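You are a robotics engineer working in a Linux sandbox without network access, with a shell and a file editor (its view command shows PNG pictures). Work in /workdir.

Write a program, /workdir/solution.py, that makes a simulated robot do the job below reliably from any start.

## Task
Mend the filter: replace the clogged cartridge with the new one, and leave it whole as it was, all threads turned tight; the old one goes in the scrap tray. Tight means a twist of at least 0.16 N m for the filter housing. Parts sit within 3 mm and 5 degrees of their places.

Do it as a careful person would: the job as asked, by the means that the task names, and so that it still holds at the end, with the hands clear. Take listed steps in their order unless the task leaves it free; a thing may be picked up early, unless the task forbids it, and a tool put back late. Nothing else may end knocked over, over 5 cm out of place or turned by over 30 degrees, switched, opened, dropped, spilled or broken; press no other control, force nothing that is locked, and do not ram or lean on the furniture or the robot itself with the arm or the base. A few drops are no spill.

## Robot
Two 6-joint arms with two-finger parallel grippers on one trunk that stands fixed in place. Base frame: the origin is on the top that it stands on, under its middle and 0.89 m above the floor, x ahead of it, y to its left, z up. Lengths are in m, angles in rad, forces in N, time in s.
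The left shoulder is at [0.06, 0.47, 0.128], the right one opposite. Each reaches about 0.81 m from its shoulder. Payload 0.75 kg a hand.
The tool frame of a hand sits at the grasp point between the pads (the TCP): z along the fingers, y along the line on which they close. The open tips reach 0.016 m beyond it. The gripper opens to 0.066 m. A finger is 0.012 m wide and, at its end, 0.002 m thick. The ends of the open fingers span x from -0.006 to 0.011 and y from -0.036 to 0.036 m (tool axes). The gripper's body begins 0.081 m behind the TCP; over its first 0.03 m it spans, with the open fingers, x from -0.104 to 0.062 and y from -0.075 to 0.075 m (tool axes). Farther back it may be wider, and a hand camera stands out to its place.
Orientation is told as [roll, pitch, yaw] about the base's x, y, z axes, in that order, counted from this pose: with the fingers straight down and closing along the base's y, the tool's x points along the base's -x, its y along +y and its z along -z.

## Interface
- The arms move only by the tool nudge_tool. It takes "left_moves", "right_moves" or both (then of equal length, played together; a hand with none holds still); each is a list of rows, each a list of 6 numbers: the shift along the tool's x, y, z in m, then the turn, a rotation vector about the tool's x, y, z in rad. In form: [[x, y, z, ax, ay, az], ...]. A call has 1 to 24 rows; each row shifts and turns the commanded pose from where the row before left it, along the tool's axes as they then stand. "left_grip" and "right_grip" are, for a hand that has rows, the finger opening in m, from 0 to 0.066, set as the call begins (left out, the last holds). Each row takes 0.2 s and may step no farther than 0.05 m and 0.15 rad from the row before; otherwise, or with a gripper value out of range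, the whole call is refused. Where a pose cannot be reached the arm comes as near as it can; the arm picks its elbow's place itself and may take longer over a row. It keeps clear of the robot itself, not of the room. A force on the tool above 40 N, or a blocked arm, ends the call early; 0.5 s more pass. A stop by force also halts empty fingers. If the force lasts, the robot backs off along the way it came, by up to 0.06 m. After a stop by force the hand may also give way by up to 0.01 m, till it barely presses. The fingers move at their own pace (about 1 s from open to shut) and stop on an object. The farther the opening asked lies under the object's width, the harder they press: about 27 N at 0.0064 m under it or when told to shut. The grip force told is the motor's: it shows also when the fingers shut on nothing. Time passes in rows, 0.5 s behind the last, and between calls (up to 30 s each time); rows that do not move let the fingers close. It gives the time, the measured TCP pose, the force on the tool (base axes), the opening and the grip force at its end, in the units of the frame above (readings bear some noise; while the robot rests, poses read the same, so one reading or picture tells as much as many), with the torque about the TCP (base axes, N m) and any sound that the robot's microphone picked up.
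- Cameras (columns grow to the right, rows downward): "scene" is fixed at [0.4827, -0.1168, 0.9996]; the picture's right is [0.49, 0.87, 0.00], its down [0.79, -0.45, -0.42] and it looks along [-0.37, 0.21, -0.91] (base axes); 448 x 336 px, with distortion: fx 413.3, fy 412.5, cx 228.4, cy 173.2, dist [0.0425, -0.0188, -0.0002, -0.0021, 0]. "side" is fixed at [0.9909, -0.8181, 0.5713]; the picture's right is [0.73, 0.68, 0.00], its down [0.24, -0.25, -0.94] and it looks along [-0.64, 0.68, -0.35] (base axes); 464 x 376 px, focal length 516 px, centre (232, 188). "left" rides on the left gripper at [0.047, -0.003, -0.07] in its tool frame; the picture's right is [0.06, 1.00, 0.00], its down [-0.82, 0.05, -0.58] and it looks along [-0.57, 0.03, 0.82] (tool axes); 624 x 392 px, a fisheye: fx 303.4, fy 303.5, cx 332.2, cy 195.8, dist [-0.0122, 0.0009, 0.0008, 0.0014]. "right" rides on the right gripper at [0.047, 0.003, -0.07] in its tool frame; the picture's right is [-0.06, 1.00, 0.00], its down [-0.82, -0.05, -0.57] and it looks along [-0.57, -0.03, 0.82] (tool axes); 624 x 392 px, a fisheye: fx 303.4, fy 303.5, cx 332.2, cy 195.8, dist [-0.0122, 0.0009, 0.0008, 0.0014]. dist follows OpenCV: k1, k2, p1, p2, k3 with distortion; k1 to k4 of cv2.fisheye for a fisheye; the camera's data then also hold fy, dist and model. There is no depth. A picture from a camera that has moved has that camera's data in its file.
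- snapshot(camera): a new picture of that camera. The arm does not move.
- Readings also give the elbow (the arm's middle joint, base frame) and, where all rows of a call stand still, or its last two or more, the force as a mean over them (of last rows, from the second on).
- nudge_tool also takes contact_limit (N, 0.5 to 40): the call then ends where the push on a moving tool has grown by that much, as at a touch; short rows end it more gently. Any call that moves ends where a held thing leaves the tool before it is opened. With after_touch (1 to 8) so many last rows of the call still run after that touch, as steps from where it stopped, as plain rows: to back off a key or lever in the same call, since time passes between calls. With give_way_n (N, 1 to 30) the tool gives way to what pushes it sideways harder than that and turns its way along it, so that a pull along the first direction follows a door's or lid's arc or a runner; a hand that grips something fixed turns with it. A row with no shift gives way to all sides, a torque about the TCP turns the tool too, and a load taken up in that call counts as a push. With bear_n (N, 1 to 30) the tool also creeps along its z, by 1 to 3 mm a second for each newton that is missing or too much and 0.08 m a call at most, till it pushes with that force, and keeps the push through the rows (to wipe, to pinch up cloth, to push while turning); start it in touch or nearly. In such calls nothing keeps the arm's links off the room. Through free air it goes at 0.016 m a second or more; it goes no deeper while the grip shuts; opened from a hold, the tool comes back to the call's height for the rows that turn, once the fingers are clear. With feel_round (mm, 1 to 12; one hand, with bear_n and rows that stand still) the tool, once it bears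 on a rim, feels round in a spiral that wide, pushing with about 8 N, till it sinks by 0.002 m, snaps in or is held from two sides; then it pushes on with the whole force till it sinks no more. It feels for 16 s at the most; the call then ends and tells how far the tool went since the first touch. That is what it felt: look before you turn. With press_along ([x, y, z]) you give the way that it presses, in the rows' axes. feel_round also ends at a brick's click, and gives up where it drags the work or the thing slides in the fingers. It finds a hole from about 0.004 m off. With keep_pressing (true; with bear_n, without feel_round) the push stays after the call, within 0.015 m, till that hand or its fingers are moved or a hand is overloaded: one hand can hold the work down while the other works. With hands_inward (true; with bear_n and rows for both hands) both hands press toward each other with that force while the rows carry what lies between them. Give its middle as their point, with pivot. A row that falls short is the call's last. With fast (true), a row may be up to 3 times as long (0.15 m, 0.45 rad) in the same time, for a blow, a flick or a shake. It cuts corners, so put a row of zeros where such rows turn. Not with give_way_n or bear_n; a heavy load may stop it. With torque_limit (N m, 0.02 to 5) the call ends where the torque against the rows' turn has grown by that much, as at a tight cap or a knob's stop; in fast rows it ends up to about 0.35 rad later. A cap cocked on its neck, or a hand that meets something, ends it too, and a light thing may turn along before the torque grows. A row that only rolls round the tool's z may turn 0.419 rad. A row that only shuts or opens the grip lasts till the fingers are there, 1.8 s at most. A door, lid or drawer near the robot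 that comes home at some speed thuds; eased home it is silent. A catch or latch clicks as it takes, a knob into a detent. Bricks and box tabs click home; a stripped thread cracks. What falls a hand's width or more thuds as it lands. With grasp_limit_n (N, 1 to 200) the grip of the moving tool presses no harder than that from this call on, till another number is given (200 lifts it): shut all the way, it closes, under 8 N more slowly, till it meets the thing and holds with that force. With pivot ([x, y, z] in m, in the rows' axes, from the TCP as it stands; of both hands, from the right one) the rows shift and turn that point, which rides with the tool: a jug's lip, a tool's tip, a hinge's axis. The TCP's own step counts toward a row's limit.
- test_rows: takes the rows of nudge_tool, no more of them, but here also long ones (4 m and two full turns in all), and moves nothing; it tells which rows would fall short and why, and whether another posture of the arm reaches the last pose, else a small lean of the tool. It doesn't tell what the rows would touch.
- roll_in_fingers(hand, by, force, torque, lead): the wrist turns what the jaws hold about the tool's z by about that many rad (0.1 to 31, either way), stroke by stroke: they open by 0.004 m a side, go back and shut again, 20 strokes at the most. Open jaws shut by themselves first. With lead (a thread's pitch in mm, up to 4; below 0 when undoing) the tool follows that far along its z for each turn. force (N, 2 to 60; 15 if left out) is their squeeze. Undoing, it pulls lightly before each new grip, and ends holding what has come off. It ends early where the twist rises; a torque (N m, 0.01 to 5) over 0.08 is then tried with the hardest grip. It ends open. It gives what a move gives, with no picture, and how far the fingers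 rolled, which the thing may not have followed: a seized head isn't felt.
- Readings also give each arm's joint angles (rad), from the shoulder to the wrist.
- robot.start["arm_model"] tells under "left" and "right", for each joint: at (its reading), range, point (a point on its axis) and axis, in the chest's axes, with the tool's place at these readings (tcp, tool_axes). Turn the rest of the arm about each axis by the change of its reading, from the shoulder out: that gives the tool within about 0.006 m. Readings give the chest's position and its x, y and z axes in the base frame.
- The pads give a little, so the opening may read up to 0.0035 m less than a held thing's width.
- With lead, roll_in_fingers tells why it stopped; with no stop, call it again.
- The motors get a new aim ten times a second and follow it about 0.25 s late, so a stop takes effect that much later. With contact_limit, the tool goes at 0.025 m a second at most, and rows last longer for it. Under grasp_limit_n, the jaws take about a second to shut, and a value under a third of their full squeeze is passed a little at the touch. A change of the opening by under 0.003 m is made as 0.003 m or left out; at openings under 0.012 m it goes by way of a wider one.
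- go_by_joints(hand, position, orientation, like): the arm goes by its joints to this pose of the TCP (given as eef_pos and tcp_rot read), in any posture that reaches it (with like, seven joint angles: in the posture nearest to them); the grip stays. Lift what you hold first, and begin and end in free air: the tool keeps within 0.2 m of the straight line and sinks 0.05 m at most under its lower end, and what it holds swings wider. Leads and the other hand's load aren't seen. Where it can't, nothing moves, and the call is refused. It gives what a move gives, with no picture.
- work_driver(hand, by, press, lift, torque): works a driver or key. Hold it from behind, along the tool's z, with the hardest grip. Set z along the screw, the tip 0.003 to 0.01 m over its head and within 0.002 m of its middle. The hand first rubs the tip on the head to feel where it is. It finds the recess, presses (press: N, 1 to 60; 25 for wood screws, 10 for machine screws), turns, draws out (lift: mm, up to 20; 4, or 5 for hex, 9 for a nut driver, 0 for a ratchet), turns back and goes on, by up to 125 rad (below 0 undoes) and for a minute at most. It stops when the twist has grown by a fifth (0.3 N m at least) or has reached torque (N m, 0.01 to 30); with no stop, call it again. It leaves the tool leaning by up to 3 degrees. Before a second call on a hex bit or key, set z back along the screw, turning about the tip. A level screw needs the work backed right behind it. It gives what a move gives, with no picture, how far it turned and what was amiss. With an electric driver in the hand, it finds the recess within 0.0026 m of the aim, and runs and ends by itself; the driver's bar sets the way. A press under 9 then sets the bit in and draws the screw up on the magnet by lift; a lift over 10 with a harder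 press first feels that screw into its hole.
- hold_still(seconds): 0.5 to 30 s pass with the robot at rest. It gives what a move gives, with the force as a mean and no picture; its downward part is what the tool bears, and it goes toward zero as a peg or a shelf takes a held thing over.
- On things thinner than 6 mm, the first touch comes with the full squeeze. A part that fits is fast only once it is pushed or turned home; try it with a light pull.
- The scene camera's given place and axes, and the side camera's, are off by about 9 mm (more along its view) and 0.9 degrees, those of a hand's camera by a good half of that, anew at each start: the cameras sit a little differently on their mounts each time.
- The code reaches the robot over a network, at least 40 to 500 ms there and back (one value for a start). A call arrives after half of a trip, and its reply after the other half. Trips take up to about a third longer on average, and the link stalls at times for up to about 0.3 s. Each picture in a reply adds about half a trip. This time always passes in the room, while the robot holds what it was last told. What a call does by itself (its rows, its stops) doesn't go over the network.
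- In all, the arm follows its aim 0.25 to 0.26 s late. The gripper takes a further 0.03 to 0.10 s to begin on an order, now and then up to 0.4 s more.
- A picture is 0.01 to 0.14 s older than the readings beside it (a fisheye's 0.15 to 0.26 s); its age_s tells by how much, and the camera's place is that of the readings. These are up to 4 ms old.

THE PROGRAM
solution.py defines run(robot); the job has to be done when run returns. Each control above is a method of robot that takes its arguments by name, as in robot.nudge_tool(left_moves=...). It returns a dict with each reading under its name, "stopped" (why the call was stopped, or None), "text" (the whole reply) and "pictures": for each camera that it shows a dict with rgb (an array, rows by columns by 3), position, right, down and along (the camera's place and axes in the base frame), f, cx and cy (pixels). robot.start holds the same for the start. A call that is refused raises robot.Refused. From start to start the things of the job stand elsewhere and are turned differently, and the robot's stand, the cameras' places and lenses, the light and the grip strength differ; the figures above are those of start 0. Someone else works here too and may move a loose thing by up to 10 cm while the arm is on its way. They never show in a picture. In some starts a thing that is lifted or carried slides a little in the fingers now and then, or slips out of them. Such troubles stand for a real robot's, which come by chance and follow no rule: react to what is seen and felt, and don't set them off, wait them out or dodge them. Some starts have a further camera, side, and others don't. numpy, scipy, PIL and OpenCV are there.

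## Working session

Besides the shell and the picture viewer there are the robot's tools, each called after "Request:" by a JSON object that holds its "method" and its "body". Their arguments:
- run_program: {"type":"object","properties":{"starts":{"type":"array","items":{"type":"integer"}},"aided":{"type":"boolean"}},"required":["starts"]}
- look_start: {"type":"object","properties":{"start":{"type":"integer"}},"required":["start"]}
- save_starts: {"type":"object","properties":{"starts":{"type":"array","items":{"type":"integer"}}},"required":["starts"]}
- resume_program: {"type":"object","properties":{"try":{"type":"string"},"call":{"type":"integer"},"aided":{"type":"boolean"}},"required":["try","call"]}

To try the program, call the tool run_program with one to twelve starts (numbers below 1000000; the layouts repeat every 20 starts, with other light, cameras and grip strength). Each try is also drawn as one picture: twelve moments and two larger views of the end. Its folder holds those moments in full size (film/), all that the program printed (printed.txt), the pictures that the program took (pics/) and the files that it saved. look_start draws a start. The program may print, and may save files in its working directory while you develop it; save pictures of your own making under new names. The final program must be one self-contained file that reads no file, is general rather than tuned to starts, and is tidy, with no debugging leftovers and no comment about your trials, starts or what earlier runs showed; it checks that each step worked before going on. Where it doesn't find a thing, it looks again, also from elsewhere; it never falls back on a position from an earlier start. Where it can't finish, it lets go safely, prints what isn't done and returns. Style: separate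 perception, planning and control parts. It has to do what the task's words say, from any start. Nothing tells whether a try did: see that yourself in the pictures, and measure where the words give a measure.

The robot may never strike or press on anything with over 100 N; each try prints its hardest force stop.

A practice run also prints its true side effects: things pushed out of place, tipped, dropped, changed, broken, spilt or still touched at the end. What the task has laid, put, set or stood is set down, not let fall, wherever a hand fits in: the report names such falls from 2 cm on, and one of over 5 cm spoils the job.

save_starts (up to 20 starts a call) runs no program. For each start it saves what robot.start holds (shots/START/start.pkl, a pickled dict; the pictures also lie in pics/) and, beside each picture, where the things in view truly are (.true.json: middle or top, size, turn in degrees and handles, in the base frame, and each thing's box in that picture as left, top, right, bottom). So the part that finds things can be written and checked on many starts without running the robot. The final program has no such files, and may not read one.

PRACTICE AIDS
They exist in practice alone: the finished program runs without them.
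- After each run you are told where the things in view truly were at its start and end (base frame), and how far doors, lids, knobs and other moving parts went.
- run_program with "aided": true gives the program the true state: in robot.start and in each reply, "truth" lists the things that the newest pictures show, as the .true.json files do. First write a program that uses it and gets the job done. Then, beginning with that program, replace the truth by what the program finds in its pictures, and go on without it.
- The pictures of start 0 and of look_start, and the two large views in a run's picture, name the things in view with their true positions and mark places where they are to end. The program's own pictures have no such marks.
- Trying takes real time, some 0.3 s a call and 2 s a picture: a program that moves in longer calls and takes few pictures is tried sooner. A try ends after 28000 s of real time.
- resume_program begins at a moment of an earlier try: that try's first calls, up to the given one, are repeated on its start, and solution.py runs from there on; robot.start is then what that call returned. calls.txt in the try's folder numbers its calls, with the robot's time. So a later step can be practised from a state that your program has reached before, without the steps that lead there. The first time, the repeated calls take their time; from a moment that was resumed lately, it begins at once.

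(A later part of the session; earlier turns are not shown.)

Request:
{"method": "run_program", "body": {"starts": [40,1,4,7,11,12,14,16,18,19], "aided": true}}

```text
start 40: the program ran to its end; ended at 237 s after 77 calls; force stops 0; side effects: none; picture: runs/029_start40/film.png
truly, at the start (base frame, m): water filter base middle [0.204, 0.009, 0.098], turned 99.0 degrees; new cartridge middle [0.124, 0.279, 0.057], turned 98.0 degrees; filter housing middle [0.212, -0.037, 0.093], turned 99.0 degrees; scrap top [0.075, -0.234, 0.004], turned 81.0 degrees; scrap tray middle [0.075, -0.234, 0.015], turned 81.0 degrees; blue saucer tray middle [0.086, 0.273, 0.006], turned 98.0 degrees
truly, at the end (base frame, m): water filter base middle [0.204, 0.009, 0.098], turned 99.0 degrees; new cartridge middle [0.064, 0.277, 0.057], turned 68.0 degrees; filter housing middle [0.212, -0.037, 0.093], turned 99.0 degrees; scrap top [0.075, -0.234, 0.004], turned 81.0 degrees; blue saucer tray middle [0.084, 0.273, 0.006], turned 98.0 degrees; scrap tray middle [0.075, -0.234, 0.015], turned 81.0 degrees
truly, parts that move: pizza box left back ear turns from 90 (shut) to 0 (open) degrees: 0 at the start, 0 to 0 on the way, 0 at the end; pizza box left side turns from 90 (shut) to 0 (open) degrees: 0 at the start, 0 to 0 on the way, 0 at the end
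trouble at call 30 the new cartridge can't be found
result: None
calls 77 pics 16 t 236.4

start 1: the program ran to its end; ended at 213 s after 78 calls; force stops 0; side effects: none; picture: runs/029_start1/film.png
truly, at the start (base frame, m): water filter base middle [0.148, -0.011, 0.098], turned -77.0 degrees; new cartridge middle [0.042, -0.251, 0.057], turned -97.0 degrees; filter housing middle [0.138, 0.034, 0.093], turned -77.0 degrees; scrap top [0.121, 0.268, 0.004], turned -68.0 degrees; water filter leaflet middle [0.368, -0.096, 0.133], turned -93.0 degrees; scrap tray middle [0.121, 0.268, 0.015], turned -68.0 degrees; blue saucer tray middle [0.079, -0.255, 0.006], turned -97.0 degrees
truly, at the end (base frame, m): water filter base middle [0.148, -0.011, 0.098], turned -77.0 degrees; new cartridge middle [0.131, -0.265, 0.06], turned 102.0 degrees; filter housing middle [0.138, 0.034, 0.093], turned -77.0 degrees; scrap top [0.121, 0.268, 0.004], turned -68.0 degrees; scrap tray middle [0.121, 0.268, 0.015], turned -68.0 degrees; water filter leaflet middle [0.368, -0.096, 0.133], turned -93.0 degrees; blue saucer tray middle [0.08, -0.255, 0.006], turned -97.0 degrees
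trouble at call 33 the new cartridge can't be found
result: None
calls 78 pics 16 t 212.8

start 4: the program ran to its end; ended at 831 s after 218 calls; force stops 0; side effects: none; picture: runs/029_start4/film.png
truly, at the start (base frame, m): water filter base middle [0.171, -0.019, 0.098], turned -74.0 degrees; new cartridge middle [0.043, -0.297, 0.057], turned -80.0 degrees; filter housing middle [0.158, 0.026, 0.093], turned -74.0 degrees; scrap top [0.044, 0.25, 0.004], turned -71.0 degrees; water filter leaflet middle [0.452, -0.06, 0.133], turned -72.0 degrees; blue saucer tray middle [0.08, -0.291, 0.006], turned -80.0 degrees; scrap tray middle [0.044, 0.25, 0.015], turned -71.0 degrees
truly, at the end (base frame, m): water filter base middle [0.171, -0.019, 0.098], turned -74.0 degrees; new cartridge middle [0.42, -0.34, 0.021], turned -170.0 degrees; filter housing middle [0.158, 0.026, 0.093], turned -74.0 degrees; scrap top [0.044, 0.25, 0.004], turned -71.0 degrees; blue saucer tray middle [0.08, -0.291, 0.006], turned -80.0 degrees
trouble at call 29 the new cartridge can't be found
trouble at call 63 the new cartridge can't be found
trouble at call 105 the new cartridge can't be found
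trouble at call 147 the new cartridge can't be found
trouble at call 164 a place is out of reach
trouble at call 179 the new cartridge can't be found
trouble at call 196 a place is out of reach
trouble at call 211 the new cartridge can't be found
result: the new cartridge can't be found
calls 218 pics 54 t 830.5

start 7: the program ran to its end; ended at 221 s after 72 calls; force stops 0; side effects: none; picture: runs/029_start7/film.png
truly, at the start (base frame, m): water filter base middle [0.185, 0.029, 0.098], turned 99.0 degrees; new cartridge middle [0.176, 0.265, 0.057], turned 75.0 degrees; filter housing middle [0.192, -0.016, 0.093], turned 99.0 degrees; scrap top [0.074, -0.234, 0.004], turned 93.0 degrees; scrap tray middle [0.074, -0.234, 0.015], turned 93.0 degrees; blue saucer tray middle [0.14, 0.274, 0.006], turned 75.0 degrees
truly, at the end (base frame, m): water filter base middle [0.185, 0.029, 0.098], turned 99.0 degrees; new cartridge middle [0.162, 0.269, 0.057], turned 141.0 degrees; filter housing middle [0.192, -0.016, 0.093], turned 99.0 degrees; scrap top [0.074, -0.234, 0.004], turned 93.0 degrees; blue saucer tray middle [0.14, 0.274, 0.006], turned 75.0 degrees; scrap tray middle [0.074, -0.234, 0.015], turned 93.0 degrees
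trouble at call 26 the new cartridge can't be found
result: None
calls 72 pics 14 t 220.8

start 11: the program ran to its end; ended at 239 s after 76 calls; force stops 0; side effects: none; picture: runs/029_start11/film.png
truly, at the start (base frame, m): water filter base middle [0.186, 0.033, 0.098], turned 81.0 degrees; new cartridge middle [0.125, 0.259, 0.057], turned 80.0 degrees; filter housing middle [0.179, -0.012, 0.093], turned 81.0 degrees; scrap top [0.097, -0.231, 0.004], turned 77.0 degrees; scrap tray middle [0.097, -0.231, 0.015], turned 77.0 degrees; blue saucer tray middle [0.088, 0.265, 0.006], turned 80.0 degrees
truly, at the end (base frame, m): water filter base middle [0.186, 0.033, 0.098], turned 81.0 degrees; new cartridge middle [0.113, 0.231, 0.057], turned 33.0 degrees; filter housing middle [0.179, -0.012, 0.093], turned 81.0 degrees; scrap top [0.097, -0.231, 0.004], turned 77.0 degrees; blue saucer tray middle [0.087, 0.265, 0.006], turned 80.0 degrees; scrap tray middle [0.097, -0.231, 0.015], turned 77.0 degrees
trouble at call 31 the new cartridge can't be found
result: None
calls 76 pics 16 t 238.7

start 12: the program ran to its end; ended at 215 s after 66 calls; force stops 0; side effects: none; picture: runs/029_start12/film.png
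truly, at the start (base frame, m): water filter base middle [0.149, -0.016, 0.098], turned -103.0 degrees; new cartridge middle [0.136, -0.258, 0.057], turned -111.0 degrees; filter housing middle [0.159, 0.029, 0.093], turned -103.0 degrees; scrap top [0.085, 0.258, 0.004], turned -96.0 degrees; water filter leaflet middle [0.461, -0.09, 0.133], turned -111.0 degrees; blue saucer tray middle [0.172, -0.272, 0.006], turned -111.0 degrees; scrap tray middle [0.085, 0.258, 0.015], turned -96.0 degrees
truly, at the end (base frame, m): water filter base middle [0.149, -0.016, 0.098], turned -103.0 degrees; new cartridge middle [0.184, -0.301, 0.057], turned -116.0 degrees; filter housing middle [0.159, 0.029, 0.093], turned -103.0 degrees; scrap top [0.085, 0.258, 0.004], turned -96.0 degrees; blue saucer tray middle [0.172, -0.272, 0.006], turned -111.0 degrees; scrap tray middle [0.085, 0.258, 0.015], turned -96.0 degrees; yoghurt maker base middle [0.595, 0.38, 0.653], turned -90.0 degrees; water filter leaflet middle [0.461, -0.09, 0.133], turned -111.0 degrees
trouble at call 31 the new cartridge can't be found
result: None
calls 66 pics 16 t 214.8

start 14: the program ran to its end; ended at 191 s after 55 calls; force stops 1, the hardest at 40 N; side effects: none; picture: runs/029_start14/film.png
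truly, at the start (base frame, m): water filter base middle [0.191, -0.007, 0.098], turned -104.0 degrees; new cartridge middle [0.166, -0.229, 0.057], turned -105.0 degrees; filter housing middle [0.202, 0.037, 0.093], turned -104.0 degrees; scrap top [0.157, 0.274, 0.004], turned -96.0 degrees; scrap tray middle [0.157, 0.274, 0.015], turned -96.0 degrees; water filter leaflet middle [0.496, -0.144, 0.133], turned -71.0 degrees; blue saucer tray middle [0.203, -0.239, 0.006], turned -105.0 degrees
truly, at the end (base frame, m): water filter base middle [0.191, -0.007, 0.098], turned -104.0 degrees; new cartridge middle [0.172, -0.265, 0.057], turned -105.0 degrees; filter housing middle [0.202, 0.037, 0.093], turned -104.0 degrees; scrap top [0.157, 0.274, 0.004], turned -96.0 degrees; scrap tray middle [0.157, 0.274, 0.015], turned -96.0 degrees; blue saucer tray middle [0.203, -0.239, 0.006], turned -105.0 degrees; water filter leaflet middle [0.496, -0.144, 0.133], turned -71.0 degrees
trouble at call 28 the new cartridge can't be found
result: None
calls 55 pics 14 t 190.7

start 16: the program ran to its end; ended at 220 s after 82 calls; force stops 0; side effects: none; picture: runs/029_start16/film.png
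truly, at the start (base frame, m): water filter base middle [0.184, 0.012, 0.098], turned 82.0 degrees; new cartridge middle [0.16, 0.316, 0.057], turned 123.0 degrees; filter housing middle [0.178, -0.033, 0.093], turned 82.0 degrees; scrap top [0.168, -0.267, 0.004], turned 59.0 degrees; scrap tray middle [0.168, -0.267, 0.015], turned 59.0 degrees; blue saucer tray middle [0.128, 0.295, 0.006], turned 123.0 degrees
truly, at the end (base frame, m): water filter base middle [0.184, 0.012, 0.098], turned 82.0 degrees; new cartridge middle [0.117, 0.304, 0.057], turned 90.0 degrees; filter housing middle [0.178, -0.033, 0.093], turned 82.0 degrees; scrap top [0.168, -0.267, 0.004], turned 59.0 degrees; scrap tray middle [0.168, -0.267, 0.015], turned 59.0 degrees; blue saucer tray middle [0.129, 0.295, 0.006], turned 123.0 degrees
trouble at call 37 the new cartridge can't be found
result: None
calls 82 pics 19 t 220.0

start 18: the program ran to its end; ended at 227 s after 76 calls; force stops 0; side effects: none; picture: runs/029_start18/film.png
truly, at the start (base frame, m): water filter base middle [0.228, -0.016, 0.098], turned -52.0 degrees; new cartridge middle [0.159, -0.273, 0.057], turned -75.0 degrees; filter housing middle [0.199, 0.021, 0.093], turned -52.0 degrees; scrap top [0.113, 0.252, 0.004], turned -125.0 degrees; water filter leaflet middle [0.496, -0.001, 0.133], turned -90.0 degrees; blue saucer tray middle [0.195, -0.263, 0.006], turned -75.0 degrees; scrap tray middle [0.113, 0.252, 0.015], turned -125.0 degrees
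truly, at the end (base frame, m): water filter base middle [0.228, -0.016, 0.098], turned -52.0 degrees; new cartridge middle [0.223, -0.245, 0.057], turned -78.0 degrees; filter housing middle [0.199, 0.021, 0.093], turned -52.0 degrees; scrap top [0.113, 0.252, 0.004], turned -125.0 degrees; blue saucer tray middle [0.195, -0.269, 0.006], turned -78.0 degrees; scrap tray middle [0.113, 0.252, 0.015], turned -125.0 degrees
trouble at call 30 the new cartridge can't be found
result: None
calls 76 pics 17 t 226.6

start 19: the program ran to its end; ended at 457 s after 159 calls; force stops 0; side effects: none; picture: runs/029_start19/film.png
truly, at the start (base frame, m): water filter base middle [0.218, 0.016, 0.098], turned -93.0 degrees; new cartridge middle [0.116, -0.263, 0.057], turned -108.0 degrees; filter housing middle [0.221, 0.062, 0.093], turned -93.0 degrees; scrap top [0.072, 0.267, 0.004], turned -98.0 degrees; water filter leaflet middle [0.465, -0.047, 0.133], turned -94.0 degrees; scrap tray middle [0.072, 0.267, 0.015], turned -98.0 degrees; blue saucer tray middle [0.152, -0.275, 0.006], turned -108.0 degrees
truly, at the end (base frame, m): water filter base middle [0.218, 0.016, 0.098], turned -93.0 degrees; new cartridge middle [0.165, -0.299, 0.057], turned 171.0 degrees; filter housing middle [0.221, 0.062, 0.093], turned -93.0 degrees; scrap top [0.072, 0.267, 0.004], turned -98.0 degrees; blue saucer tray middle [0.151, -0.278, 0.006], turned -108.0 degrees; scrap tray middle [0.072, 0.267, 0.015], turned -98.0 degrees
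trouble at call 30 the new cartridge can't be found
trouble at call 59 the new cartridge has slipped out of the fingers
trouble at call 75 the new cartridge can't be found
trouble at call 116 the new cartridge can't be found
result: None
calls 159 pics 27 t 456.6
```

```bash
cd /workdir && for s in 40 1 4 7 11 12 14 16 18 19; do echo "--- $s"; sed -n '/pick up/,$p' runs/029_start$s/trace.txt | grep -E "lying new" | cut -c4-150 | head -7;  grep " fit new" runs/029_start$s/trace.txt | tail -1 | cut -c1-200; done; grep STOP runs/029_start14/trace.txt | cut -c1-200; sed -n '/pick up/,$p' runs/029_start4/trace.txt | grep -E "STOP|take/|TROUB|SLIP" | cut -c1-200
```

```text
--- 40
pic9 lying new cartridge sup 0.46 flipped 0.43 top [110.4, 295.5, 27.0] axis [ 1.   -0.08  0.01] ([0.081, 0.289, 0.025], 90, 'err', [-22.9, 10.9, 1
pic10 lying new cartridge sup 0.68 flipped 0.49 top [123.2, 284.9, 23.9] axis [ 0.99 -0.11 -0.04] ([0.081, 0.289, 0.025], 90, 'err', [-10.0, 1.5, 0
pic11 lying new cartridge sup 0.62 flipped 0.35 top [125.8, 285.1, 24.3] axis [ 0.99 -0.1  -0.03] ([0.081, 0.289, 0.025], 90, 'err', [-7.5, 1.3, 0.
   pic14 fit new cartridge r0.04 sup 0.95 top [55.9, 269.9, 113.6] d [2.8, -7.3, 4.6] ax [1.5 2.9] T [0.064, 0.277, 0.057] tilt 0 yaw 68.0 err [-9.5, -9.8, 4.2]
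--- 1
pic9 lying new cartridge sup 0.45 flipped 0.44 top [12.4, -200.7, 11.1] axis [-0.88  0.47  0.06] ([0.045, -0.214, 0.028], 86, 'err', [13.7, -11.3, 
pic10 lying new cartridge sup 0.73 flipped 0.47 top [1.4, -187.1, 33.0] axis [-0.85  0.53  0.06] ([0.045, -0.214, 0.028], 86, 'err', [0.8, -0.9, 1.
pic11 lying new cartridge sup 0.57 flipped 0.39 top [3.1, -185.4, 25.7] axis [-0.82  0.57 -0.05] ([0.045, -0.214, 0.028], 86, 'err', [1.3, -1.1, 0.
   pic14 fit new cartridge r0.04 sup 0.83 top [121.5, -262.8, 112.9] d [0.3, 4.4, 3.9] ax [-10.2  -0.3] T [0.131, -0.265, 0.06] tilt 11 yaw 102.0 err [-0.2, 2.5, 1.2]
--- 4
pic8 lying new cartridge sup 0.24 flipped 0.18 top [1.8, 223.6, 30.3] axis [-0.56  0.83  0.  ] ([0.42, -0.34, 0.021], 90, 'err', [-388.9, 520.0, 9.
pic9 lying new cartridge sup 0.25 flipped 0.20 top [301.2, -343.3, 22.4] axis [-0.82 -0.56 -0.11] ([0.42, -0.34, 0.021], 90, 'err', [-75.7, 26.0, 7
pic10 lying new cartridge sup 0.30 flipped 0.28 top [25.1, 153.9, 18.0] axis [ 0.17 -0.98 -0.12] ([0.42, -0.34, 0.021], 90, 'err', [-404.0, 545.3, 
pic11 lying new cartridge sup 0.31 flipped 0.27 top [-24.7, 208.2, 31.3] axis [-0.92  0.39  0.07] ([0.42, -0.34, 0.021], 90, 'err', [-396.5, 527.7,
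pic17 lying new cartridge sup 0.21 flipped 0.19 top [12.2, 233.8, 24.1] axis [-0.36  0.93  0.  ] ([0.42, -0.34, 0.021], 90, 'err', [-388.9, 524.9, 
pic18 lying new cartridge sup 0.22 flipped 0.18 top [286.4, -329.5, 27.3] axis [-0.89 -0.46 -0.03] ([0.42, -0.34, 0.021], 90, 'err', [-87.1, 34.9, 
pic19 lying new cartridge sup 0.33 flipped 0.33 top [-1.8, 242.8, 14.1] axis [-0.31  0.95 -0.07] ([0.42, -0.34, 0.021], 90, 'err', [-405.4, 533.1, 
   pic52 fit new cartridge r0.14 sup 0.16 top [32.1, -276.3, 99.0] d [-9.2, 20.9, -10.0] ax [ 1.4 -9.9] T [0.42, -0.34, 0.021] tilt 90 yaw -170.0 err [-389.2, 72.8, 26.3]
--- 7
pic7 lying new cartridge sup 0.46 flipped 0.39 top [96.0, 265.8, 27.3] axis [-0.97  0.26  0.02] ([0.128, 0.247, 0.025], 90, 'err', [18.7, 5.4, 1.0]
pic8 lying new cartridge sup 0.73 flipped 0.55 top [70.0, 268.3, 26.3] axis [-0.98  0.21  0.01] ([0.128, 0.247, 0.025], 90, 'err', [-6.7, 10.0, 0.5
pic9 lying new cartridge sup 0.63 flipped 0.36 top [72.4, 267.6, 25.2] axis [-0.98  0.21  0.01] ([0.128, 0.247, 0.025], 90, 'err', [-4.2, 9.5, -0.3
   pic12 fit new cartridge r0.04 sup 0.83 top [151.3, 269.6, 111.8] d [-1.1, -6.5, 2.8] ax [1.5 2.2] T [0.162, 0.269, 0.057] tilt 0 yaw 141.0 err [-12.0, -1.5, 2.3]
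--- 11
pic9 lying new cartridge sup 0.55 flipped 0.45 top [92.2, 210.8, 31.1] axis [-0.92 -0.39  0.04] ([0.134, 0.259, 0.028], 84, 'err', [6.5, -27.8, 1.2
pic10 lying new cartridge sup 0.66 flipped 0.40 top [171.6, 272.0, 30.9] axis [0.97 0.24 0.01] ([0.134, 0.259, 0.028], 84, 'err', [-13.4, 0.4, 2.4]
pic11 lying new cartridge sup 0.61 flipped 0.34 top [172.7, 270.3, 27.3] axis [ 0.98  0.22 -0.05] ([0.134, 0.259, 0.028], 84, 'err', [-12.5, -0.1, 
   pic14 fit new cartridge r0.04 sup 0.96 top [101.8, 225.0, 114.2] d [4.8, -5.5, 5.2] ax [0.4 2.8] T [0.113, 0.231, 0.057] tilt 0 yaw 33.0 err [-11.6, -8.5, 4.7]
--- 12
pic9 lying new cartridge sup 0.23 flipped 0.20 top [22.1, 240.1, 33.5] axis [-0.13 -0.99  0.02] ([0.184, -0.301, 0.057], 0, 'err', [-155.2, 593.1, 
pic10 lying new cartridge sup 0.32 flipped 0.28 top [94.1, 282.5, 33.5] axis [ 0.96 -0.27  0.12] ([0.184, -0.301, 0.057], 0, 'err', [-140.1, 597.4,
pic11 lying new cartridge sup 0.39 flipped 0.31 top [158.5, -242.0, 21.7] axis [ 0.89 -0.45  0.01] ([0.184, -0.301, 0.057], 0, 'err', [-72.2, 82.9,
pic12 lying new cartridge sup 0.14 flipped 0.11 top [133.0, -212.9, 12.1] axis [-0.2  -0.98  0.06] ([0.184, -0.301, 0.057], 0, 'err', [-40.3, 139.4
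pic13 lying new cartridge sup 0.24 flipped 0.21 top [173.9, -315.3, 14.6] axis [-0.94  0.32  0.07] ([0.184, -0.301, 0.057], 0, 'err', [39.4, -31.4,
   pic14 fit new cartridge r0.14 sup 0.93 top [179.2, -298.8, 106.7] d [49.1, -42.2, -2.3] ax [-0.3 -0.4] T [0.184, -0.301, 0.057] tilt 0 yaw -116.0 err [-4.5, 2.5, -2.8]
--- 14
pic8 lying new cartridge sup 0.24 flipped 0.21 top [153.8, 205.8, 33.6] axis [ 0.98 -0.18 -0.  ] ([0.172, -0.265, 0.057], 0, 'err', [-69.9, 480.0, 
pic9 lying new cartridge sup 0.31 flipped 0.28 top [83.3, 283.0, 20.5] axis [-0.1 -1.  -0. ] ([0.172, -0.265, 0.057], 0, 'err', [-83.5, 600.3, -36.
pic10 lying new cartridge sup 0.28 flipped 0.24 top [232.6, 195.9, 23.8] axis [ 0.98 -0.16 -0.09] ([0.172, -0.265, 0.057], 0, 'err', [8.9, 469.1, -
pic11 lying new cartridge sup 0.33 flipped 0.18 top [278.8, -222.5, 31.7] axis [-0.97  0.25  0.  ] ([0.172, -0.265, 0.057], 0, 'err', [157.6, 29.2,
   pic12 fit new cartridge r0.04 sup 0.93 top [172.2, -257.4, 107.1] d [6.7, -36.0, -1.9] ax [-0.1 -1. ] T [0.172, -0.265, 0.057] tilt 0 yaw -105.0 err [0.2, 8.6, -2.4]
--- 16
pic12 lying new cartridge sup 0.40 flipped 0.40 top [208.2, 333.8, 31.6] axis [ 0.96  0.29 -0.03] ([0.163, 0.306, 0.028], 85, 'err', [-5.0, 12.4, 5
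pic13 lying new cartridge sup 0.69 flipped 0.45 top [204.3, 319.2, 30.2] axis [0.98 0.18 0.01] ([0.163, 0.306, 0.028], 85, 'err', [-10.4, 3.7, 1.7]
pic14 lying new cartridge sup 0.61 flipped 0.37 top [206.9, 320.0, 32.3] axis [0.98 0.2  0.07] ([0.163, 0.306, 0.028], 85, 'err', [-7.3, 3.2, 0.4])
   pic17 fit new cartridge r0.04 sup 0.95 top [112.2, 300.2, 109.6] d [1.1, -4.8, 0.6] ax [0.6 2.2] T [0.117, 0.304, 0.057] tilt 0 yaw 90.0 err [-5.3, -5.8, 0.2]
--- 18
pic9 lying new cartridge sup 0.67 flipped 0.54 top [201.4, -250.1, 31.0] axis [-0.91 -0.41  0.08] ([0.236, -0.236, 0.028], 84, 'err', [13.0, 7.6, -
pic10 lying new cartridge sup 0.65 flipped 0.47 top [258.5, -172.5, 39.0] axis [ 0.87  0.48 -0.01] ([0.236, -0.236, 0.028], 84, 'err', [-23.4, 38.1
pic11 lying new cartridge sup 0.50 flipped 0.34 top [261.1, -190.2, 28.6] axis [ 0.91  0.42 -0.03] ([0.236, -0.236, 0.028], 84, 'err', [-22.4, 23.6
   pic15 fit new cartridge r0.04 sup 0.97 top [213.2, -250.2, 110.3] d [-0.5, -0.5, 1.3] ax [ 1.  -0.9] T [0.223, -0.245, 0.057] tilt 0 yaw -78.0 err [-10.7, -4.3, 0.8]
--- 19
pic8 lying new cartridge sup 0.33 flipped 0.31 top [200.4, -149.3, 13.3] axis [ 0.29  0.96 -0.02] ([0.176, -0.18, 0.026], 96, 'err', [9.3, -19.6, -
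pic9 lying new cartridge sup 0.79 flipped 0.54 top [179.5, -118.7, 20.1] axis [ 0.21  0.97 -0.11] ([0.176, -0.18, 0.026], 96, 'err', [-7.8, 10.3, -
pic10 lying new cartridge sup 0.77 flipped 0.45 top [180.4, -119.5, 19.4] axis [ 0.22  0.97 -0.12] ([0.176, -0.18, 0.026], 96, 'err', [-7.0, 9.7, -
pic16 lying new cartridge sup 0.33 flipped 0.31 top [187.7, -148.1, 13.2] axis [0.14 0.99 0.01] ([0.173, -0.181, 0.026], 96, 'err', [7.4, -19.0, -1
pic17 lying new cartridge sup 0.55 flipped 0.52 top [195.1, -153.4, 14.4] axis [ 0.24  0.96 -0.12] ([0.173, -0.181, 0.026], 96, 'err', [9.3, -22.9,
pic18 lying new cartridge sup 0.79 flipped 0.54 top [175.2, -119.3, 20.4] axis [ 0.19  0.98 -0.1 ] ([0.173, -0.181, 0.026], 96, 'err', [-7.8, 10.4,
pic19 lying new cartridge sup 0.76 flipped 0.41 top [176.3, -120.2, 19.5] axis [ 0.2   0.97 -0.12] ([0.173, -0.181, 0.026], 96, 'err', [-7.2, 9.8, 
   pic25 fit new cartridge r0.04 sup 0.93 top [163.7, -287.0, 110.7] d [7.5, 0.5, 1.7] ax [-0.1 -1.1] T [0.165, -0.299, 0.057] tilt 0 yaw 171.0 err [-1.2, 13.1, 1.2]
#25 t59 r release/grip n1 0.066  p [180.7, -212.9, 163.2] gap 57.8 Fz 0.8 Tz -0.00 STOP stopped in row 1 (right hand): the force on the tool passed its limit at 40 N (the readings are from after the [
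!!!!! TROUBLE the new cartridge can't be found
!!!!! TROUBLE the new cartridge can't be found
#84 t309 r find_lying/feel_down/go n16  {'contact_limit': 16} p [-18.9, 182.1, 226.9] gap 66.1 Fz 3.5 Tz 0.04 STOP stopped in row 9 (right hand): the force on the tool changed by as much as was asked;
!!!!! TROUBLE the new cartridge can't be found
#126 t492 r find_lying/feel_down/go n17  {'contact_limit': 16} p [-11.1, 195.5, 227.9] gap 66.1 Fz 4.8 Tz 0.03 STOP stopped in row 15 (right hand): the force on the tool changed by as much as was aske
!!!!! TROUBLE the new cartridge can't be found
!!!!! TROUBLE a place is out of reach
!!!!! TROUBLE the new cartridge can't be found
!!!!! TROUBLE a place is out of reach
!!!!! TROUBLE the new cartridge can't be found
```

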